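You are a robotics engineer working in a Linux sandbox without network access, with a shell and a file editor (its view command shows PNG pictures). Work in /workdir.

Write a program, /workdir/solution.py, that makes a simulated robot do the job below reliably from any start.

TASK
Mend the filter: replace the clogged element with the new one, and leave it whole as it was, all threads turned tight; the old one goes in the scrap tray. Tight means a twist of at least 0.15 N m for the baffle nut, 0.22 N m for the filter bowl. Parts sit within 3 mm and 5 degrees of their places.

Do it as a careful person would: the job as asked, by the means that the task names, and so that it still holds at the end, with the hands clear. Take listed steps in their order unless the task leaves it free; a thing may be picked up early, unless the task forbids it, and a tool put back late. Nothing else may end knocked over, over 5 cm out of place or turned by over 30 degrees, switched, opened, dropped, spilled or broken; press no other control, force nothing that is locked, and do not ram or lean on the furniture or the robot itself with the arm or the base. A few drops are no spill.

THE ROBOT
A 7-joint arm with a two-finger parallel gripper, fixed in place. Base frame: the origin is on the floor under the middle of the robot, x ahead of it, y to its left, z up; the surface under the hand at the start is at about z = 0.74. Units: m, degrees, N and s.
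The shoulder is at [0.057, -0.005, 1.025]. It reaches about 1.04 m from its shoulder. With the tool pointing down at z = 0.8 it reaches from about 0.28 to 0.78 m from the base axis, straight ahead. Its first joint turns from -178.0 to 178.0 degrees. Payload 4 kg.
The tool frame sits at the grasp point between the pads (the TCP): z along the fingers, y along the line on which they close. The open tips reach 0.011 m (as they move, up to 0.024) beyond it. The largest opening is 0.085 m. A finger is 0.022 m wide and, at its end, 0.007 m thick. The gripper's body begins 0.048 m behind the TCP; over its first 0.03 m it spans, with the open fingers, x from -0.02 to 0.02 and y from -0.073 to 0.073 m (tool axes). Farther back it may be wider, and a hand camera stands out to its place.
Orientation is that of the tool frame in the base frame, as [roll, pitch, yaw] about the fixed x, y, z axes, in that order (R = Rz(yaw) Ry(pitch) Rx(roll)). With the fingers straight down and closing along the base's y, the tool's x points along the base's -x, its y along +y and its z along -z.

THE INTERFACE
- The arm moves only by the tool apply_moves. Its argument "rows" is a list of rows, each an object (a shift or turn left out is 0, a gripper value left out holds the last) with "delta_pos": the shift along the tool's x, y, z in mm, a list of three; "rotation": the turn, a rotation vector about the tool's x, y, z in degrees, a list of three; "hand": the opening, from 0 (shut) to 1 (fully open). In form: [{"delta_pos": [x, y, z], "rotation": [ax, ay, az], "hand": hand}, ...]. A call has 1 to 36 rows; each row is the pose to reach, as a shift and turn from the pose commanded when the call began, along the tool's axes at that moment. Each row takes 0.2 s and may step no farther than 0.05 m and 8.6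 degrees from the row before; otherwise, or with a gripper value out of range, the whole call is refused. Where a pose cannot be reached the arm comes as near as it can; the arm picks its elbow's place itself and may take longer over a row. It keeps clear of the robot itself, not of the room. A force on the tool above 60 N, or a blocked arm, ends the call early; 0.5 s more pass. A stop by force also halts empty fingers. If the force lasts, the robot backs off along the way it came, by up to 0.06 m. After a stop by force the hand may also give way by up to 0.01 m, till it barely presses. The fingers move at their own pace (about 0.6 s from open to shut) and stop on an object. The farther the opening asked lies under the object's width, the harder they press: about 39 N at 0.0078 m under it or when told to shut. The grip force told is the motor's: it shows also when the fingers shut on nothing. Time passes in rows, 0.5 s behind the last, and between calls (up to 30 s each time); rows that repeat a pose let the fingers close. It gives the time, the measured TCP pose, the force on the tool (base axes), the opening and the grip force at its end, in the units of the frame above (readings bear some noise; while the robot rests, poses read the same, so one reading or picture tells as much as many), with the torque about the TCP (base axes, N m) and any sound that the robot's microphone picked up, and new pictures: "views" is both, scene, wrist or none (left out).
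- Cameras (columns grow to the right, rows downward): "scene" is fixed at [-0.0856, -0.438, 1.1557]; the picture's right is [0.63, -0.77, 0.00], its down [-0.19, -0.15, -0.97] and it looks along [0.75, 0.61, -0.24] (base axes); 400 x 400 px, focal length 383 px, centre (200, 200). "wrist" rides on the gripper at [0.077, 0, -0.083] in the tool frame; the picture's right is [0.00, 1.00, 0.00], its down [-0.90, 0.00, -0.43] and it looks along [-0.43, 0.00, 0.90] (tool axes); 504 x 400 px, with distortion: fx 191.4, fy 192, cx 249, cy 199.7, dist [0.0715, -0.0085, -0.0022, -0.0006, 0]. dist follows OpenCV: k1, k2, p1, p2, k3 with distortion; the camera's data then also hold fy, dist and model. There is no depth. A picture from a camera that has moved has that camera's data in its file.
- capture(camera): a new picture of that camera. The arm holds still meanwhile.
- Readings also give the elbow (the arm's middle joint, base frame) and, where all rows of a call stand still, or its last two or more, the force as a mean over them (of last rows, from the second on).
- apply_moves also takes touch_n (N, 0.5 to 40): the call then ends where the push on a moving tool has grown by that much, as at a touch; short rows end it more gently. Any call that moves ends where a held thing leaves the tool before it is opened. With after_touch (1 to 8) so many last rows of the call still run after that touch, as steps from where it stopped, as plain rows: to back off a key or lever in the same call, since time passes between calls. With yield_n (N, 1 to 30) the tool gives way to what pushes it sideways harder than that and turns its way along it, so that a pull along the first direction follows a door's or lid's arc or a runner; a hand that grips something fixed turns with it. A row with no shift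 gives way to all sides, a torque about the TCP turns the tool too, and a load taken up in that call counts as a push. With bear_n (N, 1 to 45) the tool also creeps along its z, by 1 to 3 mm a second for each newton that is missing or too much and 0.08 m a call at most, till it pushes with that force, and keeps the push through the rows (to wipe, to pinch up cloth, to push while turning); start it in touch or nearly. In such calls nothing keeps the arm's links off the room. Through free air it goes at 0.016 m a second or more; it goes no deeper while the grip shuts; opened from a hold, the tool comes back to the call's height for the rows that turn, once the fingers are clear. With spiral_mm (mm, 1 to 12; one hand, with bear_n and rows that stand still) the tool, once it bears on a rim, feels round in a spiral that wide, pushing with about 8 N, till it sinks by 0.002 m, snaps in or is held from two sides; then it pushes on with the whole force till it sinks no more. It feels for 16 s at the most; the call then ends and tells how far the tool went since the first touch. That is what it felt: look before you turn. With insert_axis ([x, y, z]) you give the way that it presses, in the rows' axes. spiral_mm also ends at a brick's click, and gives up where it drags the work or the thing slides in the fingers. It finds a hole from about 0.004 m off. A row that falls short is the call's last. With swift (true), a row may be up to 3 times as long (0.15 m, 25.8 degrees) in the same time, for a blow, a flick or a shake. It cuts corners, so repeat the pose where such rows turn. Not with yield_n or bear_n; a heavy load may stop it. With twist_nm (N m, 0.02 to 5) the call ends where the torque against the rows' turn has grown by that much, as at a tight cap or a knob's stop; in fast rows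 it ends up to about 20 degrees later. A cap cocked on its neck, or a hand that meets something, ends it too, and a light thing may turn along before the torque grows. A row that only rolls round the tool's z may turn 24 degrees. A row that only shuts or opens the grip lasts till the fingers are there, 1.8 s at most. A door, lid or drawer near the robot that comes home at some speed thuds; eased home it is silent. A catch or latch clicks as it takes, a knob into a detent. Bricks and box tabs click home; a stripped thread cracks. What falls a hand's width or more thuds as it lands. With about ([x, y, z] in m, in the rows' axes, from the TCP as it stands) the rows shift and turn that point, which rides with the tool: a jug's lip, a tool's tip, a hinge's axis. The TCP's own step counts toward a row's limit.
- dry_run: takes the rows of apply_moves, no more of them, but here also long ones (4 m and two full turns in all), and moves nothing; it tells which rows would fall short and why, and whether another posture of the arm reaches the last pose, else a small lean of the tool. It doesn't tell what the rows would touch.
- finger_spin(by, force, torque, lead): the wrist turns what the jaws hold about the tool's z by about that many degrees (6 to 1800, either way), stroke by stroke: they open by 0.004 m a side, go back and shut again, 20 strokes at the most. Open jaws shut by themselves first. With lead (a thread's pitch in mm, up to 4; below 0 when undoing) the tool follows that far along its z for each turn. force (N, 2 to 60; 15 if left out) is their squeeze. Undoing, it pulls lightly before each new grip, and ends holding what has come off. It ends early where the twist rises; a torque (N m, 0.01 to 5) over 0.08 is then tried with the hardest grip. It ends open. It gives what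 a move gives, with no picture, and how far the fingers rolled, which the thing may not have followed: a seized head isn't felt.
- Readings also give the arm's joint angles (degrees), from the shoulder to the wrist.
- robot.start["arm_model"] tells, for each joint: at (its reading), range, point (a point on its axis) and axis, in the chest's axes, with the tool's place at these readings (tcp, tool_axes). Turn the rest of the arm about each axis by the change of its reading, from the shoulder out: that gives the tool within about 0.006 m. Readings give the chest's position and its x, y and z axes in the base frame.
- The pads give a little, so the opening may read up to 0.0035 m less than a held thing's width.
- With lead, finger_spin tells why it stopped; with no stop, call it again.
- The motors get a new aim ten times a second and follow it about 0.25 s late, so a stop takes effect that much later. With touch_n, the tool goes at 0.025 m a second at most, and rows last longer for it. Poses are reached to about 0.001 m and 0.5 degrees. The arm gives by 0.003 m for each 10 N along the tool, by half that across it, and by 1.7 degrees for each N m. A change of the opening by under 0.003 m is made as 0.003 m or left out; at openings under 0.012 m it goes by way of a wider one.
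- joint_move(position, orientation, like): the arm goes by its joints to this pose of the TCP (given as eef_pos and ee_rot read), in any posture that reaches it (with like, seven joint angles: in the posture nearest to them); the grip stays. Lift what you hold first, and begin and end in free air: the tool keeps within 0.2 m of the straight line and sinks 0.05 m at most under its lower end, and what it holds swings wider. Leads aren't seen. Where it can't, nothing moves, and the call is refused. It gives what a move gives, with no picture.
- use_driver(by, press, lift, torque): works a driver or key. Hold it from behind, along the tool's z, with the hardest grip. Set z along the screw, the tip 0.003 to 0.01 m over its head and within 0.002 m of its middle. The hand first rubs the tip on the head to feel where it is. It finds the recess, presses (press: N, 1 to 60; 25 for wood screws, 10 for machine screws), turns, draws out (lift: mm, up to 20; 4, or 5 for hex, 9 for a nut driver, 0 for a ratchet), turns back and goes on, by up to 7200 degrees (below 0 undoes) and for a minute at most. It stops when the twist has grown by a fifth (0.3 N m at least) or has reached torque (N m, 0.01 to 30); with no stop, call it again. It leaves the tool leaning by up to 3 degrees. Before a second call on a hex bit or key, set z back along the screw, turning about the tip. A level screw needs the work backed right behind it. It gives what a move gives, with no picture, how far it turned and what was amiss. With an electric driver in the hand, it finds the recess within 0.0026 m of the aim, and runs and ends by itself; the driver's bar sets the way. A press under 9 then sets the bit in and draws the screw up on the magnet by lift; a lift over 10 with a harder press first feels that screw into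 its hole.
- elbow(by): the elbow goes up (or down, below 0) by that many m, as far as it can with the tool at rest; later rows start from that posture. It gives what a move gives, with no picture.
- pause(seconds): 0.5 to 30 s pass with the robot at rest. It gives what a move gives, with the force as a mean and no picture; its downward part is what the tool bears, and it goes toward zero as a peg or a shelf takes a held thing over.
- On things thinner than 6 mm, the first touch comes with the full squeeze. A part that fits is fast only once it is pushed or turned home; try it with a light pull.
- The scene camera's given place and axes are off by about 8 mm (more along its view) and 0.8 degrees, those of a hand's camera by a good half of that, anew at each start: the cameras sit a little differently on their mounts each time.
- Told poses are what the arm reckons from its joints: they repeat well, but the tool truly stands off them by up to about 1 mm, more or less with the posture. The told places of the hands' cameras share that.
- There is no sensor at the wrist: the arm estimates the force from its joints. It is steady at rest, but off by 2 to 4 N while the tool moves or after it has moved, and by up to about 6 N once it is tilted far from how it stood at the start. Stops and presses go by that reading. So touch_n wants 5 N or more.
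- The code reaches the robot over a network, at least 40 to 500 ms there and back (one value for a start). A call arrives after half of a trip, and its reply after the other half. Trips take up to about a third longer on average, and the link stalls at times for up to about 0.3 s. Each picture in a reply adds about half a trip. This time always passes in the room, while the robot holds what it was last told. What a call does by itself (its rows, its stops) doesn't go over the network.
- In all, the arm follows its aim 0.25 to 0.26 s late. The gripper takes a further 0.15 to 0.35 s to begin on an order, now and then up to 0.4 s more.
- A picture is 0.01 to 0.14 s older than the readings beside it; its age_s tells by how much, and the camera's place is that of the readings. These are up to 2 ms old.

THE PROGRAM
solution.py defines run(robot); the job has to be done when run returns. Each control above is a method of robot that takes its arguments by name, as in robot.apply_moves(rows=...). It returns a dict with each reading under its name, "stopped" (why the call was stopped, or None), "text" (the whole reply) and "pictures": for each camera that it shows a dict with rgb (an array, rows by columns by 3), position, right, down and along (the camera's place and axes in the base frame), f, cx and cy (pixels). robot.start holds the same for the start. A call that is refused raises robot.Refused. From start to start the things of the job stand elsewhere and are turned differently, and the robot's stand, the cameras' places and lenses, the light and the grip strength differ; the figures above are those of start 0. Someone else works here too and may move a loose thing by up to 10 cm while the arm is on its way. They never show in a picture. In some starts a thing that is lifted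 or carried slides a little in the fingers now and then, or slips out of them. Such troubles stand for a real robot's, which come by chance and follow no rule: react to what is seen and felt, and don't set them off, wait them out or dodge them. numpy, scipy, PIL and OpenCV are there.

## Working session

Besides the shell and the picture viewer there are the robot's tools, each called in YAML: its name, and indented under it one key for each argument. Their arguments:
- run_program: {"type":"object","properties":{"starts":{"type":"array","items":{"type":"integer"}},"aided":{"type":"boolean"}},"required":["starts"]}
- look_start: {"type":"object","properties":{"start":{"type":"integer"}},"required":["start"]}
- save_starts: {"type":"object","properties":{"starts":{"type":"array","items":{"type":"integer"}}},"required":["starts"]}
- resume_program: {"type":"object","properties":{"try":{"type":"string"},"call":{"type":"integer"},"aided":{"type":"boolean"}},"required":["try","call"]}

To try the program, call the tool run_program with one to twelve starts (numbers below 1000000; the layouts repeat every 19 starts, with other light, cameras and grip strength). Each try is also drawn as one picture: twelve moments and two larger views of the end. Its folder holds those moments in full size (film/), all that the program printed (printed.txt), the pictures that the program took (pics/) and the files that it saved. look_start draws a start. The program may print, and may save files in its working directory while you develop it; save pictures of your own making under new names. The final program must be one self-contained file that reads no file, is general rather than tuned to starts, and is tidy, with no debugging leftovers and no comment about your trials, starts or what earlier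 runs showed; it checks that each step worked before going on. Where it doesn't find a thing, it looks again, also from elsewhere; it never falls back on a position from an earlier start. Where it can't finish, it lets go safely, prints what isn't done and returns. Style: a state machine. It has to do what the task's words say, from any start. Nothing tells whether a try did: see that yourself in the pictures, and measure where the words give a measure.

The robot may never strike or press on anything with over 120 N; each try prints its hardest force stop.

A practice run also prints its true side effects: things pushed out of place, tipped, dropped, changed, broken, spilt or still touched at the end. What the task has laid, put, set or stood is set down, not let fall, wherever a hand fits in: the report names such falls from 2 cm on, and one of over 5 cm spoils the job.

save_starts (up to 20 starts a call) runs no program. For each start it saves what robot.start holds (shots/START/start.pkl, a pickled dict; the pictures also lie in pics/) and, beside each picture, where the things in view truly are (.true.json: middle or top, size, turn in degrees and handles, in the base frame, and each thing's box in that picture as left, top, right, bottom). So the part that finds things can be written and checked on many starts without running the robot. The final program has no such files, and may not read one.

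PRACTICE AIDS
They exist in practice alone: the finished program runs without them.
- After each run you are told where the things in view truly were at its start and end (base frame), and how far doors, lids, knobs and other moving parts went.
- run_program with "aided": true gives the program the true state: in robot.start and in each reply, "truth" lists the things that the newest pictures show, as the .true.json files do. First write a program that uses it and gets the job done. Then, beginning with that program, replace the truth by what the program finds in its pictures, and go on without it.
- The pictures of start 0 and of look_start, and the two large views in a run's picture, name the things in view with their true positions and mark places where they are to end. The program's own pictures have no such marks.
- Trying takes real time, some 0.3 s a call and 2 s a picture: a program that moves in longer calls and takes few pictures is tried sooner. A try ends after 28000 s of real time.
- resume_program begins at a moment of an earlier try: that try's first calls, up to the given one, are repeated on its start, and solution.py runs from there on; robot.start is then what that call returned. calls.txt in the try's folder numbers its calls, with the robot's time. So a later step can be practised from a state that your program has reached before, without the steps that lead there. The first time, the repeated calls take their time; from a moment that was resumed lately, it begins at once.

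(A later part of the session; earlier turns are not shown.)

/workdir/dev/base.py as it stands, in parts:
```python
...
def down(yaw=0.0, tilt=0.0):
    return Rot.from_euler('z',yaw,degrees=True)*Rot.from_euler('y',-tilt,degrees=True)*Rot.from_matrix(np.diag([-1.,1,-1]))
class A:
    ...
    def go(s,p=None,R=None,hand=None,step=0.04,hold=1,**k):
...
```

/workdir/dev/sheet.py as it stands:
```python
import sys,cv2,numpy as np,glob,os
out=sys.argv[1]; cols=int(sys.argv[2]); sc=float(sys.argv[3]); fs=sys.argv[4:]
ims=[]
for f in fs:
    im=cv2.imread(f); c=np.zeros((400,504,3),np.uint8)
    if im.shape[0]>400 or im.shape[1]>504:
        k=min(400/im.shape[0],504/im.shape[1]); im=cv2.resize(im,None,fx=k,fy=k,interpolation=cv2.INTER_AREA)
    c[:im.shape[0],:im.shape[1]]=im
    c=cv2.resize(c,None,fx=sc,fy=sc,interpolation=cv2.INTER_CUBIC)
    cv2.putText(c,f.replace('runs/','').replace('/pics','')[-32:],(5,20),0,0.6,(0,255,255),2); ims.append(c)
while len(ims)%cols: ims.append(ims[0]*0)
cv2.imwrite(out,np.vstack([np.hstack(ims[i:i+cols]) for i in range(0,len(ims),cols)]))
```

```bash
cd /workdir; d=$(ls -d runs/* | tail -1); head -c 3500 $d/printed.txt; python3 dev/sheet.py dev/s.png 3 1.0 $(ls $d/pics/*.png | tail -n 3)
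```

```text
>> apply_moves {} 3
    time: 154.5 | eef_pos: [0.618, -0.1481, 0.8658] | ee_rot: [-179.8, 0.1, -0.1] | ft_force: [0.2, -0.1, -2.1] | mean force: [0.18, -0.1, -2.14] | wrist_torque: [0.02, 0.18, -0.13] | opening: 0.0664 | finger_force: 0.0 | joints allow a turn about the tool's z of: [220.0, -190.0]
  t 156.8 [0.618, -0.1477, 0.8659] [-180.0, 0.3, -100.1] F [0.0, -0.9, 0.3] T [0.07, 0.06, -0.08] op 0.0664 0.0 None None [([0.618, -0.148, 0.852], -90.0, 0)]
  t 159.3 [0.6177, -0.1477, 0.8662] [179.9, 0.3, -100.1] F [0.1, -1.6, -4.6] T [0.08, 0.02, -0.09] op 0.054 38.7 None None [([0.618, -0.148, 0.852], -90.0, 0)]
  t 160.8 [0.6177, -0.1483, 0.868] [-179.9, 0.1, -75.9] F [0.9, 0.3, -0.2] T [-0.13, 0.3, -0.15] op 0.054 38.7 None None [([0.618, -0.149, 0.853], -66.0, 1)]
  t 162.2 [0.6174, -0.148, 0.8685] [-180.0, 0.2, -51.8] F [0.6, -1.5, -0.5] T [0.16, 0.27, -0.02] op 0.054 38.3 None None [([0.618, -0.148, 0.854], -42.0, 1)]
  t 163.7 [0.618, -0.1479, 0.8686] [179.9, 0.2, -27.9] F [1.2, -0.1, -1.3] T [0.04, 0.3, -0.08] op 0.054 39.3 None None [([0.619, -0.148, 0.854], -18.0, 1)]
  t 165.2 [0.6181, -0.1481, 0.8686] [-179.8, -0.1, -4.1] F [0.3, -0.6, -1.4] T [0.06, 0.04, 0.02] op 0.054 38.6 None None [([0.619, -0.148, 0.854], 6.0, 0)]
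  t 166.7 [0.6179, -0.1482, 0.8689] [-179.8, 0.0, 20.0] F [1.8, 0.3, -0.6] T [-0.12, 0.33, -0.11] op 0.054 38.6 None None [([0.619, -0.148, 0.854], 30.0, 1)]
  t 168.2 [0.6182, -0.1482, 0.8684] [-179.8, 0.1, 44.0] F [0.7, 0.1, -1.7] T [0.05, 0.14, -0.22] op 0.054 38.5 None None [([0.619, -0.148, 0.854], 54.0, 1)]
  t 169.7 [0.6182, -0.1476, 0.8688] [-179.9, 0.1, 67.9] F [-0.3, -0.3, -2.2] T [0.1, 0.08, -0.03] op 0.054 38.7 None None [([0.619, -0.148, 0.854], 78.0, 1)]
  t 171.2 [0.6181, -0.1479, 0.8689] [-180.0, 0.2, 92.0] F [-0.3, -0.6, -1.4] T [0.16, 0.11, -0.09] op 0.054 38.6 None None [([0.618, -0.148, 0.854], 102.0, 0)]
  t 172.7 [0.6181, -0.148, 0.8688] [-179.9, 0.2, 115.9] F [2.0, -1.8, 0.2] T [0.37, 0.35, -0.17] op 0.054 38.6 None None [([0.618, -0.148, 0.854], 126.0, 0)]
  t 174.2 [0.6175, -0.1479, 0.8696] [-179.9, -0.1, 140.1] F [2.0, -2.1, -1.5] T [0.28, 0.5, -0.02] op 0.054 39.1 None None [([0.618, -0.148, 0.855], 150.0, 0)]
  t 175.8 [0.618, -0.1476, 0.8686] [-179.8, -0.1, 163.8] F [-1.0, -0.3, -0.5] T [0.1, 0.01, 0.04] op 0.054 39.2 None None [([0.618, -0.148, 0.854], 173.0, 0)]
  t 177.6 [0.6179, -0.1481, 0.8688] [179.9, 0.0, -172.2] F [3.8, -0.8, -1.0] T [0.41, 0.48, -0.01] op 0.054 38.9 None None [([0.617, -0.149, 0.853], -163.0, 1)]
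  t 179.0 [0.6179, -0.1483, 0.8708] [-179.9, -0.1, -172.2] F [3.1, -1.6, -1.0] T [0.1, 0.54, -0.07] op 0.054 38.4 None None [([0.618, -0.149, 0.855], -163.0, 1)]
  t 180.2 [0.6178, -0.1481, 0.8726] [-180.0, -0.1, -172.2] F [3.4, -1.1, -1.1] T [0.14, 0.51, 0.0] op 0.054 38.8 None None [([0.617, -0.149, 0.857], -163.0, 1)]
  t 181.5 [0.6182, -0.1481, 0.8757] [-180.0, -0.1, -172.2] F [3.2, -1.5, -1.5] T [0.37, 0.58, 0.01] op 0.054 38.9 None None [([0.617, -0.149, 0.86], -163.0, 1)]
  t 182.8 [0.618, -0.1482, 0.8774] [-180.0, -0.1, -172.2] F [2.9, -1.1, -1.9] T [0.32, 0.48, -0.09] op 0.054 38.6 None None [([0.618, -0.149, 0.862], -163.0, 1)]
  t 184.0 [0.6181, -0.148, 0.8792] [-180.0, -0.1, -172.2] F [2.8, -0.7, -1.7] T [0.2, 0.5, -0.19] op 0.054 39.1 None None [([0.618, -0.149, 0.864], -163.0, 1)]
>> apply_moves {'views': 'wrist'} 2
    time: 185.1 | eef_pos: [0.6181, -0.1482, 0.8799] | ee_rot: [-180.0, -0.1, -172.2] | ft_force: [2.6, -0.6, -1.7] | mean force: [2.63,
```

```bash
cd /workdir; cat >> dev/base.py <<'E'
WATCH=['bowl']
def brief(r,tag=''):
    print(tag,'t',r['time'],r['eef_pos'],r['ee_rot'],'F',r['ft_force'],'Tz',r['wrist_torque'][2],'op',r['opening'],r['finger_force'],r['stopped'] or '',[(k,r[k]) for k in r if 'sound' in k or 'hear' in k] or '',[(t['centre'],t['yaw'],t['tilt']) for t in r.get('truth',[]) if any(w in t['name'] for w in WATCH)])
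def rel(robot,d=(0,0,0),rz=0,n=1,hold=2,tag='',**k):
    rows=[{'delta_pos':[x*i/n for x in d],'rotation':[0,0,rz*i/n]} for i in list(range(1,n+1))+[n]*hold]
    r=robot.apply_moves(rows=rows,**k); brief(r,tag); return r
E
cat dev/base.py > solution.py; cat >> solution.py <<'E'
def run(robot):
    a=A(robot)
    a.go([0.55,-0.28,0.97],down(0+30))
    a.go([0.55,-0.28,0.825],down(0))
    a.go([0.55,-0.28,0.80],touch_n=6,step=0.004)
    a.go(hand=1,hold=0,views='wrist')
    a.go(a.p+[0,0,0.13],views='wrist')
    a.go([0.618,-0.148,0.94],views='wrist')
    a.go([0.618,-0.148,0.89],views='wrist')
    a.go([0.618,-0.148,0.86],views='wrist')
    a.go([0.57,-0.148,0.86])
    a.go([0.60,-0.148,0.83],down(0,35),views='wrist')
    a.go([0.57,-0.148,0.89],down(0))
    a.go([0.618,-0.148,0.89],down(0))
E
```

```text
(no output)
```

resume_program:
  try: "006_start0"
  call: 33
  aided: true

```text
start 0: the program ran to its end; ended at 209 s after 12 calls; force stops 0; side effects: none; picture: runs/007_start0/film.png
truly, at the start (base frame, m): element middle [0.545, 0.258, 0.765], turned 107.0 degrees; filter bowl middle [0.618, -0.148, 0.846], turned -90.0 degrees; scrap tray top [0.583, 0.096, 0.744], turned -171.0 degrees; scrap tray middle [0.583, 0.096, 0.757], turned -171.0 degrees
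truly, at the end (base frame, m): element middle [0.545, 0.258, 0.765], turned 107.0 degrees; baffle nut middle [0.618, -0.148, 0.852], turned -90.0 degrees; filter bowl middle [0.549, -0.28, 0.793], turned -171.0 degrees; clogged element middle [0.618, -0.148, 0.817], turned -90.0 degrees; scrap tray top [0.583, 0.096, 0.744], turned -171.0 degrees; air filter leaflet middle [0.805, -0.097, 0.873], turned -100.0 degrees; scrap tray middle [0.583, 0.096, 0.757], turned -171.0 degrees
ow a turn about the tool's z of: [360.0, -20.0]
   TRUTH [('element', [0.545, 0.258, 0.765], [0.029, 0.029, 0.05], 107.0, 0, [0.74, 0.79]), ('baffle nut', [0.618, -0.148, 0.852], [0.036, 0.036, 0.02], -90.0, 0, [0.842, 0.862]), ('filter bowl', [0.549, -0.28, 0.793], [0.058, 0.058, 0.107], -171.0, 0, [0.74, 0.847]), ('clogged element', [0.618, -0.148, 0.817], [0.029, 0.029, 0.05], -90.0, 0, [0.792, 0.842])]
>> apply_moves {'views': 'wrist'} 2
    time: 202.0 | eef_pos: [0.6176, -0.1477, 0.8603] | ee_rot: [-179.9, 0.1, -179.9] | ft_force: [3.0, -1.8, 0.2] | wrist_torque: [0.29, 0.6, 0.03] | opening: 0.0851 | finger_force: 0.0 | joints allow a turn about the tool's z of: [360.0, -20.0]
   TRUTH [('element', [0.545, 0.258, 0.765], [0.029, 0.029, 0.05], 107.0, 0, [0.74, 0.79]), ('baffle nut', [0.618, -0.148, 0.852], [0.036, 0.036, 0.02], -90.0, 0, [0.842, 0.862]), ('filter bowl', [0.549, -0.28, 0.793], [0.058, 0.058, 0.107], -171.0, 0, [0.74, 0.847]), ('clogged element', [0.618, -0.148, 0.817], [0.029, 0.029, 0.05], -90.0, 0, [0.792, 0.842])]
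>> apply_moves {} 3
    time: 203.4 | eef_pos: [0.5697, -0.1482, 0.8601] | ee_rot: [180.0, 0.1, -179.9] | ft_force: [0.1, -1.1, 0.5] | wrist_torque: [0.12, 0.18, 0.0] | opening: 0.0851 | finger_force: 0.2 | joints allow a turn about the tool's z of: [360.0, -30.0]
>> apply_moves {'views': 'wrist'} 6
    time: 205.2 | eef_pos: [0.6002, -0.1478, 0.8297] | ee_rot: [180.0, 35.1, 180.0] | ft_force: [-0.3, 0.9, -0.5] | wrist_torque: [-0.07, 0.21, -0.2] | opening: 0.0851 | finger_force: 0.0 | joints allow a turn about the tool's z of: [320.0, -140.0]
   TRUTH [('element', [0.545, 0.258, 0.765], [0.029, 0.029, 0.05], 107.0, 0, [0.74, 0.79]), ('baffle nut', [0.618, -0.148, 0.852], [0.036, 0.036, 0.02], -90.0, 0, [0.842, 0.862]), ('filter bowl', [0.549, -0.28, 0.793], [0.058, 0.058, 0.107], -171.0, 0, [0.74, 0.847]), ('clogged element', [0.618, -0.148, 0.817], [0.029, 0.029, 0.05], -90.0, 0, [0.792, 0.842])]
>> apply_moves {} 6
    time: 207.2 | eef_pos: [0.5701, -0.1476, 0.8907] | ee_rot: [180.0, 0.0, -179.9] | ft_force: [0.6, -1.1, -1.5] | wrist_torque: [0.18, 0.4, -0.02] | opening: 0.0851 | finger_force: 0.0 | joints allow a turn about the tool's z of: [360.0, -30.0]
>> apply_moves {} 3
    time: 208.4 | eef_pos: [0.6183, -0.1488, 0.8892] | ee_rot: [180.0, 0.0, -180.0] | ft_force: [1.5, -1.0, -0.8] | wrist_torque: [0.14, 0.3, -0.11] | opening: 0.0851 | finger_force: 0.1 | joints allow a turn about the tool's z of: [360.0, -20.0]
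```

```bash
cd /workdir; d=$(ls -d runs/* | tail -1); head -c 1500 $d/printed.txt; tail -1 $d/calls.txt;  python3 dev/sheet.py dev/s.png 3 1.2 $(ls $d/pics/*.png | tail -n 6)
```

```text
>> apply_moves {} 5
    time: 190.6 | eef_pos: [0.5901, -0.2015, 0.9691] | ee_rot: [179.9, 0.0, -163.2] | ft_force: [0.1, -1.2, -2.8] | wrist_torque: [0.28, 0.19, 0.04] | opening: 0.054 | finger_force: 38.7 | out of reach, approached as far as the arm can: row 2 (row 2: joint 6, 7 at its end (1 is at the shoulder); short by 0.014 m and 2.0 degrees) | joints allow a turn about the tool's z of: [360.0, 0.0]
>> apply_moves {} 6
    time: 192.4 | eef_pos: [0.5499, -0.2801, 0.8257] | ee_rot: [-179.9, 0.1, -179.6] | ft_force: [1.4, -1.2, -0.6] | wrist_torque: [0.14, 0.37, -0.05] | opening: 0.054 | finger_force: 38.6 | joints allow a turn about the tool's z of: [360.0, -10.0]
>> apply_moves {'touch_n': 6} 8
    time: 194.5 | eef_pos: [0.5509, -0.2796, 0.8094] | ee_rot: [-179.9, 0.1, -179.6] | ft_force: [0.3, 0.1, 1.1] | wrist_torque: [-0.02, 0.31, 0.07] | opening: 0.054 | finger_force: 38.6 | joints allow a turn about the tool's z of: [360.0, -10.0] | stopped in row 7: the force on the tool changed by as much as was asked; the commanded pose now lies on the row's line, as far along as the tool got
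>> apply_moves {'views': 'wrist'} 1
    time: 195.9 | eef_pos: [0.5499, -0.2805, 0.8095] | ee_rot: [-179.9, 0.1, -180.0] | ft_force: [0.2, -0.4, 0.8] | mean force: [0.23, -0.28, 0.87] | wrist_torque: [0.08, 0.13, -0.04] | opening: 0.0851 | finger_force: 0.1 | joints allow a turn about the tool's z of: [360.0, -10.0]
   TRUTH [('element', [0.545, 0.258, 0.765], [0.029, 0.029, 0.05], 107.0, 45 208.4 s apply_moves
```

View /workdir/dev/s.png

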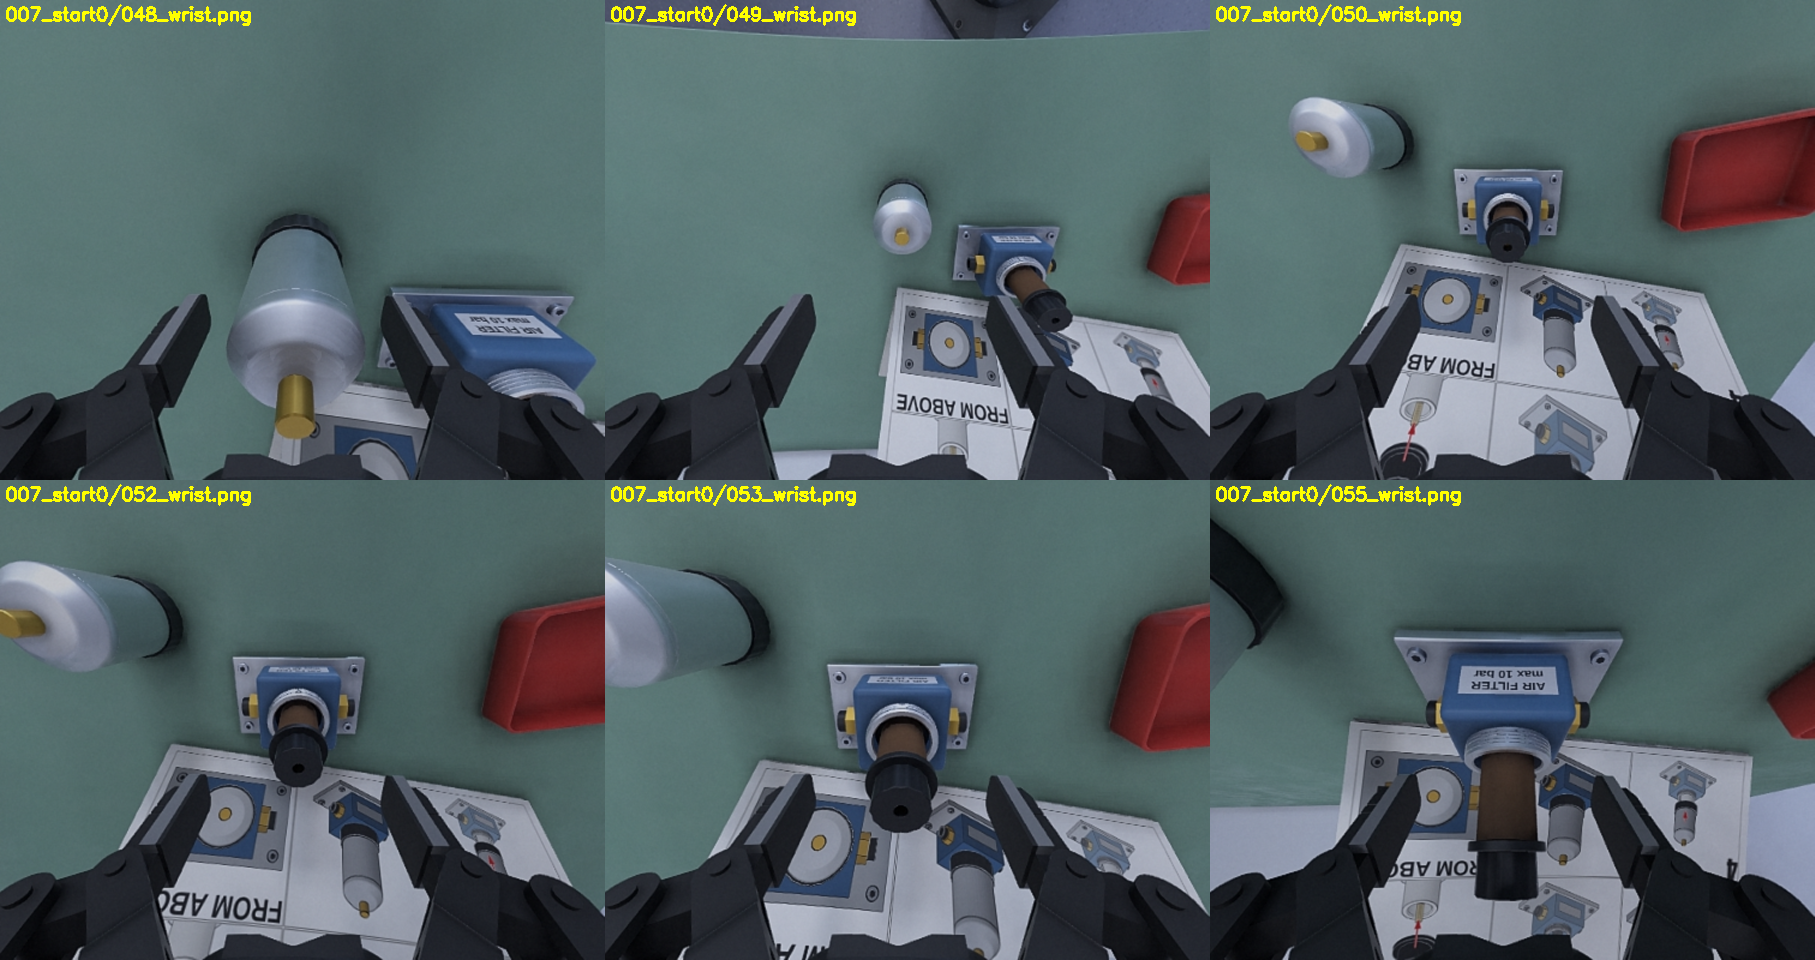

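```bash
cd /workdir; cat dev/base.py > solution.py; cat >> solution.py <<'E'
def run(robot):
    WATCH[:]=['nut']
    a=A(robot)
    a.go([0.618,-0.148,0.872],down(0),hand=0.5,hold=3,views='wrist')
    for k in range(8):
        rel(robot,rz=300,n=14,tag='back')
        r=robot.apply_moves(rows=[{'hand':0.0}],views='wrist'); brief(r,'grip')
        rel(robot,(0,0,-2),tag='pull')
        z0=r['eef_pos'][2]
        for i in range(3):
            r=rel(robot,(0,0,-1*100/360),rz=-100,n=6,twist_nm=0.8,views='wrist' if i==2 else 'none',tag='turn')
        r=rel(robot,(0,0,-2),tag='test')
        if r['eef_pos'][2]-z0>0.0035: break
        rel(robot,(0,0,4),tag='relax')
        robot.apply_moves(rows=[{'hand':0.5}])
    a.last=r
    a.go(a.p+[0,0,0.04],step=0.01,views='wrist')
E
```

```text
(no output)
```

resume_program:
  try: "007_start0"
  call: 45
  aided: true

```text
start 0: the program ran to its end; ended at 370 s after 72 calls; force stops 0; side effects: filter baffle is still touched; picture: runs/008_start0/film.png
truly, at the start (base frame, m): element middle [0.545, 0.258, 0.765], turned 107.0 degrees; filter bowl middle [0.618, -0.148, 0.846], turned -90.0 degrees; scrap tray top [0.583, 0.096, 0.744], turned -171.0 degrees; scrap tray middle [0.583, 0.096, 0.757], turned -171.0 degrees
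truly, at the end (base frame, m): element middle [0.545, 0.258, 0.765], turned 107.0 degrees; baffle nut middle [0.617, -0.148, 0.904], turned 150.0 degrees; filter bowl middle [0.549, -0.28, 0.793], turned -171.0 degrees; clogged element middle [0.618, -0.148, 0.817], turned -90.0 degrees; scrap tray top [0.583, 0.096, 0.744], turned -171.0 degrees; air filter leaflet middle [0.805, -0.097, 0.873], turned -100.0 degrees; scrap tray middle [0.583, 0.096, 0.757], turned -171.0 degrees
.0, 0)]
pull t 339.3 [0.6178, -0.1472, 0.878] [-179.9, -0.1, -120.1] F [2.4, -0.1, -6.2] Tz -0.01 op 0.0268 39.0   [([0.618, -0.148, 0.857], -90.0, 0)]
turn t 341.7 [0.6172, -0.1472, 0.8786] [179.7, 0.0, -19.9] F [-0.2, 1.9, -5.7] Tz 0.0 op 0.0268 39.0   [([0.618, -0.148, 0.857], 10.0, 0)]
turn t 344.2 [0.6181, -0.1479, 0.8796] [179.8, 0.3, 80.3] F [1.0, 3.5, -5.2] Tz -0.02 op 0.0268 38.4   [([0.618, -0.148, 0.857], 110.0, 0)]
turn t 346.9 [0.6189, -0.1476, 0.8798] [179.9, 0.1, -179.8] F [2.6, 2.6, -1.8] Tz -0.19 op 0.0268 38.5   [([0.618, -0.148, 0.858], -150.0, 0)]
test t 348.2 [0.6189, -0.1476, 0.8798] [179.9, 0.1, -179.7] F [3.5, 2.5, -5.0] Tz -0.15 op 0.0268 39.6   [([0.618, -0.148, 0.858], -150.0, 0)]
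relax t 349.5 [0.6189, -0.1476, 0.8798] [179.9, 0.1, -179.8] F [1.9, 2.5, 2.3] Tz -0.16 op 0.0268 38.9   [([0.618, -0.148, 0.858], -150.0, 0)]
back t 356.2 [0.618, -0.1478, 0.8786] [-180.0, 0.1, -120.0] F [0.1, -0.7, 0.2] Tz 0.12 op 0.0432 0.1   [([0.618, -0.148, 0.858], -150.0, 0)]
grip t 357.9 [0.6178, -0.1476, 0.8787] [-180.0, 0.1, -119.9] F [-0.5, -0.1, 0.7] Tz -0.01 op 0.0268 39.2   [([0.618, -0.148, 0.858], -150.0, 0)]
pull t 359.3 [0.6178, -0.1476, 0.8787] [-180.0, 0.1, -119.9] F [0.7, -0.8, -4.8] Tz 0.01 op 0.0268 38.8   [([0.618, -0.148, 0.858], -150.0, 0)]
turn t 361.6 [0.6181, -0.1476, 0.883] [179.8, 0.2, -19.8] F [-4.0, 2.8, -0.2] Tz 0.01 op 0.0268 38.7   [([0.619, -0.148, 0.862], -50.0, 0)]
turn t 364.2 [0.6184, -0.1478, 0.8814] [180.0, 0.1, 79.9] F [1.3, 0.0, -0.9] Tz -0.02 op 0.0268 39.3   [([0.618, -0.148, 0.86], 50.0, 0)]
turn t 367.0 [0.618, -0.1477, 0.8814] [180.0, -0.2, 180.0] F [0.3, -0.4, -1.5] Tz -0.13 op 0.0268 38.6   [([0.617, -0.148, 0.863], 150.0, 0)]
test t 368.3 [0.6181, -0.1477, 0.8834] [180.0, -0.2, 179.9] F [0.8, -0.3, -1.3] Tz 0.05 op 0.0268 39.3   [([0.617, -0.148, 0.864], 150.0, 0)]
>> apply_moves {'views': 'wrist'} 6
    time: 370.2 | eef_pos: [0.6182, -0.1475, 0.9233] | ee_rot: [180.0, -0.2, 179.9] | ft_force: [-0.5, -2.3, -1.1] | wrist_torque: [0.45, 0.07, -0.02] | opening: 0.0268 | finger_force: 38.9 | joints allow a turn about the tool's z of: [360.0, -20.0]
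   TRUTH [('element', [0.545, 0.258, 0.765], [0.029, 0.029, 0.05], 107.0, 0, [0.74, 0.79]), ('baffle nut', [0.617, -0.148, 0.905], [0.036, 0.036, 0.02], 150.0, 0, [0.894, 0.915]), ('filter bowl', [0.549, -0.28, 0.793], [0.058, 0.058, 0.107], -171.0, 0, [0.74, 0.847]), ('clogged element', [0.618, -0.148, 0.817], [0.029, 0.029, 0.05], -90.0, 0, [0.792, 0.842])]
```

```bash
cd /workdir; d=$(ls -d runs/* | tail -1); grep -E '^(grip|turn|test)' $d/printed.txt | head -24; tail -1 $d/calls.txt;  python3 dev/sheet.py dev/s.png 3 1.2 $(ls $d/pics/*.png | tail -n 3)
```

```text
grip t 217.3 [0.6178, -0.1477, 0.8723] [179.9, 0.0, -120.2] F [-1.5, -0.6, -0.5] Tz -0.1 op 0.0268 38.8   [([0.618, -0.148, 0.852], -90.0, 0)]
turn t 221.0 [0.6176, -0.1472, 0.873] [179.6, 0.0, -19.8] F [-3.0, 0.7, -6.4] Tz -0.08 op 0.0268 39.0   [([0.618, -0.148, 0.852], 10.0, 0)]
turn t 223.5 [0.618, -0.1476, 0.8737] [179.7, 0.4, 80.5] F [-2.6, 2.9, -4.7] Tz 0.04 op 0.0268 38.9   [([0.618, -0.148, 0.852], 110.0, 0)]
turn t 226.2 [0.6187, -0.1476, 0.8742] [179.8, 0.0, -179.9] F [0.5, 5.1, -6.7] Tz -0.13 op 0.0268 39.0   [([0.618, -0.148, 0.853], -150.0, 0)]
test t 227.6 [0.6188, -0.1476, 0.8742] [179.7, -0.1, -179.9] F [1.8, 5.1, -10.1] Tz -0.09 op 0.0268 38.7   [([0.618, -0.148, 0.853], -150.0, 0)]
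grip t 237.8 [0.6178, -0.148, 0.8731] [180.0, 0.0, -120.2] F [-2.2, -0.2, 1.5] Tz 0.09 op 0.0268 38.4   [([0.618, -0.148, 0.853], -150.0, 0)]
turn t 241.5 [0.6177, -0.1473, 0.8739] [179.7, 0.0, -19.7] F [0.8, 3.0, -5.5] Tz 0.05 op 0.0268 38.7   [([0.618, -0.148, 0.853], -50.0, 0)]
turn t 244.1 [0.618, -0.1475, 0.8744] [179.8, 0.2, 80.0] F [-1.3, 3.1, -8.9] Tz -0.06 op 0.0268 38.8   [([0.618, -0.148, 0.853], 50.0, 0)]
turn t 246.8 [0.6186, -0.1475, 0.8751] [-179.9, 0.1, 179.9] F [0.8, 2.0, -5.7] Tz -0.05 op 0.0268 38.3   [([0.618, -0.148, 0.854], 150.0, 0)]
test t 248.2 [0.6186, -0.1475, 0.8751] [-179.9, 0.1, -180.0] F [2.3, 2.2, -8.4] Tz -0.06 op 0.0268 39.0   [([0.618, -0.148, 0.854], 150.0, 0)]
grip t 257.7 [0.6178, -0.1477, 0.8742] [-180.0, 0.0, -120.1] F [1.1, -0.7, 0.6] Tz -0.01 op 0.0268 39.0   [([0.618, -0.148, 0.854], 150.0, 0)]
turn t 261.4 [0.6179, -0.1472, 0.8749] [179.6, 0.2, -19.7] F [-1.2, 1.4, -6.1] Tz -0.03 op 0.0268 38.8   [([0.618, -0.148, 0.854], -110.0, 0)]
turn t 263.9 [0.6184, -0.1476, 0.8754] [179.7, 0.4, 80.2] F [-4.3, 5.2, -5.4] Tz -0.13 op 0.0268 39.0   [([0.618, -0.148, 0.854], -10.0, 0)]
turn t 266.6 [0.6189, -0.1475, 0.8759] [179.6, 0.0, -179.8] F [-0.4, 2.6, -5.6] Tz -0.1 op 0.0268 38.9   [([0.618, -0.148, 0.854], 90.0, 0)]
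test t 268.0 [0.6189, -0.1475, 0.8759] [179.7, -0.1, -179.8] F [0.5, 2.5, -8.5] Tz -0.11 op 0.0268 38.9   [([0.618, -0.148, 0.854], 90.0, 0)]
grip t 278.1 [0.6178, -0.1477, 0.8755] [-180.0, -0.2, -120.3] F [1.0, -0.6, -0.3] Tz -0.03 op 0.0268 38.9   [([0.618, -0.148, 0.854], 90.0, 0)]
turn t 281.9 [0.6175, -0.1472, 0.8763] [179.8, 0.0, -19.5] F [-0.7, 2.2, -4.0] Tz -0.15 op 0.0268 38.7   [([0.618, -0.148, 0.855], -169.0, 0)]
turn t 284.5 [0.6179, -0.1476, 0.8768] [179.8, 0.0, 79.9] F [0.1, 0.8, -4.4] Tz 0.16 op 0.0268 38.5   [([0.618, -0.148, 0.855], -70.0, 0)]
turn t 287.2 [0.6188, -0.1475, 0.8771] [180.0, 0.1, -179.9] F [4.0, 1.7, -4.0] Tz -0.05 op 0.0268 38.2   [([0.618, -0.148, 0.855], 30.0, 0)]
test t 288.5 [0.6188, -0.1475, 0.8771] [180.0, 0.1, -179.9] F [4.7, 1.9, -7.0] Tz -0.02 op 0.0268 38.5   [([0.618, -0.148, 0.855], 30.0, 0)]
grip t 297.6 [0.6181, -0.1475, 0.8758] [180.0, 0.1, -120.2] F [1.4, -0.5, 0.2] Tz -0.05 op 0.0272 39.1   [([0.618, -0.148, 0.855], 30.0, 0)]
turn t 301.3 [0.6175, -0.1473, 0.8768] [179.7, 0.1, -19.8] F [-1.7, 2.3, -7.5] Tz -0.02 op 0.0268 38.5   [([0.618, -0.148, 0.856], 130.0, 0)]
turn t 303.8 [0.618, -0.1477, 0.8772] [179.7, 0.4, 80.2] F [-1.9, 2.4, -3.9] Tz 0.03 op 0.0268 38.7   [([0.618, -0.148, 0.856], -130.0, 0)]
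turn t 306.6 [0.619, -0.1475, 0.8777] [179.7, 0.1, -179.8] F [-1.8, 2.9, -6.4] Tz -0.06 op 0.0268 38.6   [([0.618, -0.148, 0.856], -30.0, 0)]
117 370.2 s apply_moves
```

View /workdir/dev/s.png

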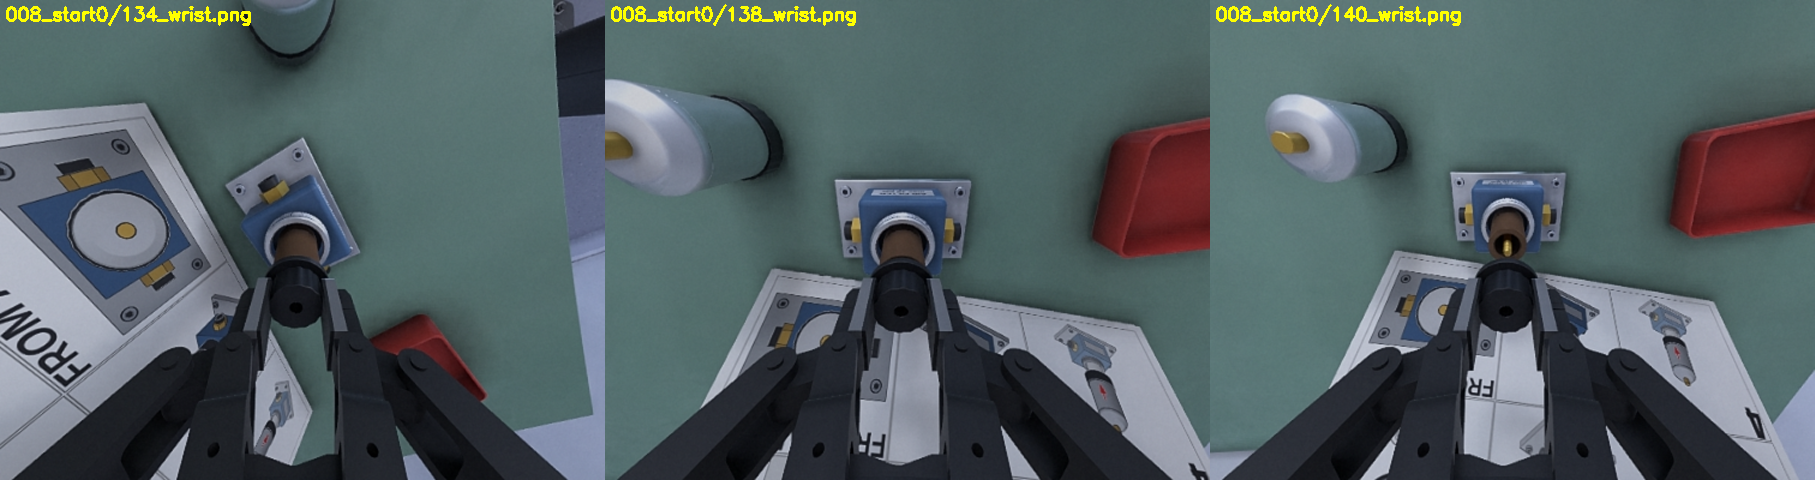

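```bash
cd /workdir; cat dev/base.py > solution.py; cat >> solution.py <<'E'
def run(robot):
    WATCH[:]=['clogged']
    a=A(robot)
    a.call=lambda name,**k: (setattr(a,'last',getattr(robot,name)(**k)), brief(a.last), a.last)[-1]
    a.go([0.50,-0.16,0.92],down(0))
    a.go([0.50,-0.16,0.78],down(0))
    a.go([0.50,-0.16,0.755],touch_n=6,step=0.003)
    a.go(hand=0.7,hold=0,views='wrist')
    a.go(a.p+[0,0,0.06],views='wrist')
    a.go([0.50,-0.16,0.92])
    a.go([0.618,-0.148,0.92],views='wrist')
    a.go([0.618,-0.148,0.842],step=0.02,views='wrist')
    brief(robot.apply_moves(rows=[{'hand':0.25}],views='wrist'))
    for i in range(4): r=rel(robot,(0,0,-3))
    a.last=r
    a.go([0.618,-0.148,0.93],step=0.01,views='wrist')
    a.go([0.583,0.096,0.93],views='wrist')
    a.go([0.583,0.096,0.81],step=0.02)
    a.go([0.583,0.096,0.78],touch_n=6,step=0.003)
    a.go(hand=0.7,hold=0,views='wrist')
    a.go([0.583,0.096,0.93],views='wrist')
    a.go([0.618,-0.148,0.92],views='wrist')
    a.go([0.64,-0.148,0.88],views='wrist')
    a.go([0.57,-0.148,0.88])
    a.go([0.60,-0.148,0.82],down(0,35),views='wrist')
    a.go([0.57,-0.148,0.92],down(0))
E
```

```text
(no output)
```

resume_program:
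  try: "008_start0"
  call: 117
  aided: true

```text
start 0: the program ran to its end; ended at 413 s after 24 calls; force stops 0; side effects: none; picture: runs/009_start0/film.png
truly, at the start (base frame, m): element middle [0.545, 0.258, 0.765], turned 107.0 degrees; filter bowl middle [0.618, -0.148, 0.846], turned -90.0 degrees; scrap tray top [0.583, 0.096, 0.744], turned -171.0 degrees; scrap tray middle [0.583, 0.096, 0.757], turned -171.0 degrees
truly, at the end (base frame, m): element middle [0.545, 0.258, 0.765], turned 107.0 degrees; baffle nut middle [0.5, -0.161, 0.75], turned 150.0 degrees; filter bowl middle [0.549, -0.28, 0.793], turned -171.0 degrees; clogged element middle [0.583, 0.096, 0.769], turned -90.0 degrees; scrap tray top [0.583, 0.096, 0.744], turned -171.0 degrees; air filter leaflet middle [0.805, -0.097, 0.873], turned -100.0 degrees; scrap tray middle [0.583, 0.096, 0.757], turned -171.0 degrees
([0.618, -0.148, 0.817], -90.0, 0)]
 t 382.9 [0.6183, -0.148, 0.842] [-179.8, 0.1, 180.0] F [1.2, 0.2, -2.0] Tz -0.05 op 0.0599 0.1   [([0.618, -0.148, 0.817], -90.0, 0)]
 t 384.9 [0.6185, -0.148, 0.8425] [-179.8, 0.1, 180.0] F [1.2, 0.4, -1.8] Tz -0.08 op 0.0292 34.2   [([0.618, -0.149, 0.817], -90.0, 1)]
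 t 386.2 [0.6184, -0.1479, 0.8449] [-179.8, 0.1, 180.0] F [1.4, -0.2, -2.5] Tz 0.06 op 0.0292 33.7   [([0.618, -0.148, 0.82], -90.0, 1)]
 t 387.5 [0.6184, -0.148, 0.8479] [-179.8, 0.1, 180.0] F [1.2, -0.9, -2.2] Tz -0.09 op 0.0292 34.7   [([0.618, -0.148, 0.823], -90.0, 1)]
 t 388.8 [0.6185, -0.1478, 0.8511] [-179.8, 0.1, 180.0] F [0.7, -1.2, -2.5] Tz -0.03 op 0.0292 34.0   [([0.618, -0.148, 0.826], -90.0, 1)]
 t 390.0 [0.6186, -0.1477, 0.8543] [-179.8, 0.1, 180.0] F [0.7, -1.2, -2.4] Tz -0.07 op 0.0292 34.3   [([0.618, -0.148, 0.829], -90.0, 1)]
 t 392.5 [0.6179, -0.148, 0.93] [-179.8, 0.1, 180.0] F [-0.5, -0.4, -2.1] Tz 0.0 op 0.0288 34.0   [([0.617, -0.149, 0.905], -90.0, 0)]
 t 395.5 [0.5832, 0.0953, 0.9301] [-179.8, 0.1, 180.0] F [0.3, -0.3, -1.0] Tz -0.11 op 0.0288 33.6   [([0.583, 0.095, 0.905], -90.0, 0)]
 t 398.6 [0.5827, 0.097, 0.8096] [-179.8, 0.1, 180.0] F [0.1, -1.2, -0.2] Tz -0.24 op 0.0288 34.1   [([0.583, 0.096, 0.785], -90.0, 0)]
 t 400.9 [0.583, 0.0965, 0.7944] [-179.9, 0.1, 180.0] F [0.6, -0.9, 0.2] Tz 0.12 op 0.0288 34.1 stopped in row 8: the force on the tool changed by as much as was asked; the commanded pose now lies on the row's line, as far along as the tool got  [([0.583, 0.096, 0.769], -90.0, 0)]
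 t 402.2 [0.583, 0.0965, 0.7943] [-179.9, 0.1, 180.0] F [0.8, -1.0, -0.5] Tz 0.11 op 0.0599 0.2   [([0.583, 0.096, 0.769], -90.0, 0)]
 t 404.0 [0.5818, 0.0956, 0.9301] [-179.9, 0.1, 180.0] F [-0.3, -2.5, -0.4] Tz -0.01 op 0.0599 0.1   [([0.583, 0.096, 0.769], -90.0, 0)]
 t 406.3 [0.6193, -0.1487, 0.9197] [-179.9, 0.1, 180.0] F [-0.3, -0.6, 0.6] Tz -0.09 op 0.0599 0.1   [([0.583, 0.096, 0.769], -90.0, 0)]
 t 407.7 [0.6399, -0.1468, 0.8803] [-179.8, 0.1, 180.0] F [1.4, 0.0, 0.4] Tz 0.03 op 0.0599 0.2   [([0.583, 0.096, 0.769], -90.0, 0)]
 t 409.0 [0.5697, -0.1485, 0.8796] [-179.8, 0.2, 180.0] F [0.9, -0.4, 0.9] Tz 0.21 op 0.0599 0.1   [([0.583, 0.096, 0.769], -90.0, 0)]
 t 410.9 [0.5998, -0.1478, 0.8207] [180.0, 35.0, -179.9] F [1.3, -0.9, -1.7] Tz 0.0 op 0.0599 0.0   [([0.583, 0.096, 0.769], -90.0, 0)]
 t 412.9 [0.5704, -0.148, 0.9192] [179.8, 0.1, -179.9] F [1.5, -1.6, -0.5] Tz -0.01 op 0.0599 0.1   [([0.583, 0.096, 0.769], -90.0, 0)]
```

```bash
cd /workdir; d=$(ls -d runs/* | tail -1); head -c 2000 $d/printed.txt; tail -1 $d/calls.txt;  python3 dev/sheet.py dev/s.png 4 1.0 $(ls $d/pics/*.png | tail -n 12)
```

```text
 t 371.7 [0.4984, -0.1607, 0.9195] [179.8, -0.3, -179.9] F [0.2, -0.8, 0.0] Tz -0.02 op 0.0268 38.9   [([0.618, -0.148, 0.817], -90.0, 0)]
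 t 373.4 [0.5016, -0.1597, 0.7801] [-179.8, 0.2, -179.9] F [1.4, 0.8, 0.3] Tz -0.04 op 0.0268 38.6   [([0.618, -0.148, 0.817], -90.0, 0)]
 t 375.2 [0.5012, -0.1606, 0.7716] [-179.8, 0.1, -179.9] F [1.4, -0.2, 1.4] Tz -0.02 op 0.0268 38.9 stopped in row 6: the force on the tool changed by as much as was asked; the commanded pose now lies on the row's line, as far along as the tool got  [([0.618, -0.148, 0.817], -90.0, 0)]
 t 376.6 [0.5013, -0.1607, 0.7716] [-179.8, 0.1, 180.0] F [1.5, -0.4, 0.9] Tz -0.02 op 0.0599 0.1   [([0.618, -0.148, 0.817], -90.0, 0)]
 t 378.0 [0.5009, -0.1609, 0.8319] [-179.8, 0.2, 180.0] F [2.1, -1.2, -0.3] Tz -0.04 op 0.0599 0.0   [([0.618, -0.148, 0.817], -90.0, 0)]
 t 379.5 [0.5001, -0.1599, 0.9201] [-179.8, 0.1, 180.0] F [1.3, -1.3, -1.2] Tz 0.08 op 0.0599 0.1   [([0.618, -0.148, 0.817], -90.0, 0)]
 t 381.1 [0.6175, -0.1478, 0.9197] [-179.8, 0.1, 180.0] F [3.2, -1.8, -0.8] Tz 0.02 op 0.0599 0.0   [([0.618, -0.148, 0.817], -90.0, 0)]
 t 382.9 [0.6183, -0.148, 0.842] [-179.8, 0.1, 180.0] F [1.2, 0.2, -2.0] Tz -0.05 op 0.0599 0.1   [([0.618, -0.148, 0.817], -90.0, 0)]
 t 384.9 [0.6185, -0.148, 0.8425] [-179.8, 0.1, 180.0] F [1.2, 0.4, -1.8] Tz -0.08 op 0.0292 34.2   [([0.618, -0.149, 0.817], -90.0, 1)]
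 t 386.2 [0.6184, -0.1479, 0.8449] [-179.8, 0.1, 180.0] F [1.4, -0.2, -2.5] Tz 0.06 op 0.0292 33.7   [([0.618, -0.148, 0.82], -90.0, 1)]
 t 387.5 [0.6184, -0.148, 0.8479] [-179.8, 0.1, 180.0] F [1.2, -0.9, -2.2] Tz -0.09 op 0.0292 34.7   [([0.618, -0.148, 0.823], -90.0, 1)]
 t 388.8 [0.6185, -0.1478, 0.8511] [-179.8, 0.1, 180.0] F [0.7, -1.2, -2.5] Tz -0.03 op 0.0292 34.0   [([0.618, -0.148, 0.826], -90.0, 1)]
 t 390.0 [0.6186, -0.1477, 0.8543] [-179.8, 0.1, 180.0] F [0.7, -1.2, -2.4] Tz -0.07 op 0.0292 34.3   [([0.618, -0.148, 0.829], -90.0, 1)]
 t 392.5 [0.6179, -0.148, 0.93] [-179.8, 0.1, 180.0] F [-0.5, 141 412.9 s apply_moves
```

View /workdir/dev/s.png

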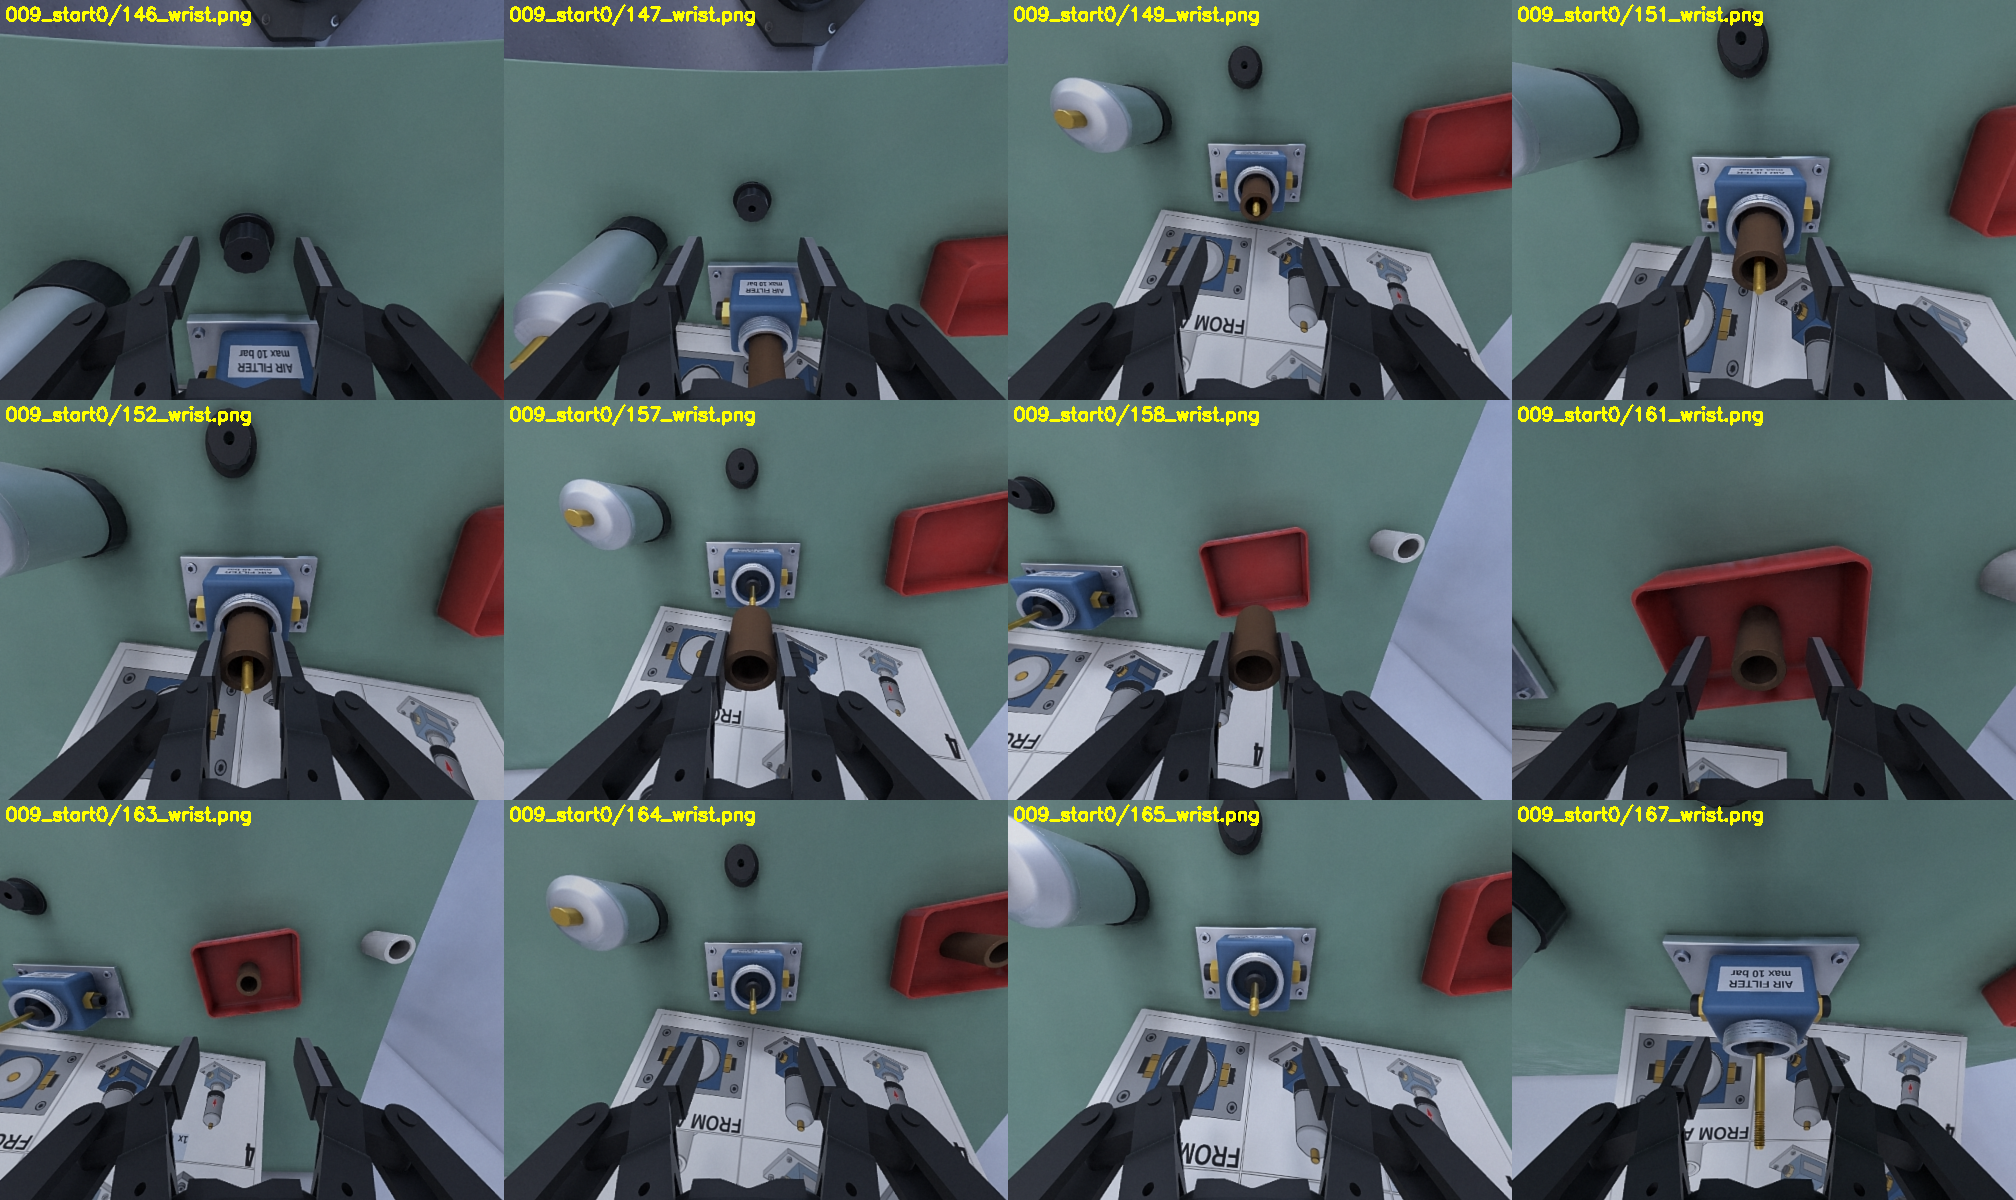

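```bash
cd /workdir; cat dev/base.py > solution.py; cat >> solution.py <<'E'
def run(robot):
    WATCH[:]=['element']
    a=A(robot)
    a.call=lambda name,**k: (setattr(a,'last',getattr(robot,name)(**k)), brief(a.last), a.last)[-1]
    a.go([0.545,0.258,0.92],down(0))
    a.go([0.545,0.258,0.83],views='wrist',hold=2)
    a.go([0.545,0.258,0.79],down(0),step=0.02,views='wrist',hold=2)
    brief(robot.apply_moves(rows=[{'hand':0.25}],views='wrist'))
    a.go([0.545,0.258,0.93])
    a.go([0.618,-0.148,0.93],down(0),hold=2)
    a.go([0.618,-0.148,0.87],down(0),step=0.01,views='wrist',hold=2)
    a.go([0.618,-0.148,0.83],touch_n=8,step=0.003,views='wrist')
    a.go(hand=0.7,hold=0,views='wrist')
    a.go([0.618,-0.148,0.92],views='wrist')
    WATCH[:]=['nut']
    a.go([0.50,-0.161,0.92],down(0))
    a.go([0.50,-0.161,0.80],down(0),hold=2)
    a.go([0.50,-0.161,0.77],down(0),step=0.01,hold=2)
    brief(robot.apply_moves(rows=[{'hand':0.0}],views='wrist'))
    a.go([0.50,-0.161,0.91])
    a.go([0.618,-0.148,0.91],down(0),hold=2)
    a.go([0.618,-0.148,0.895],down(0),step=0.005,hold=2,views='wrist')
    a.go([0.618,-0.148,0.865],touch_n=6,step=0.002,views='wrist')
    rel(robot,(0,0,2),tag='push',views='wrist')
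    for i in range(3):
        r=rel(robot,(0,0,1*100/360),rz=100,n=6,twist_nm=0.4,views='wrist',tag='turn')
E
```

```text
(no output)
```

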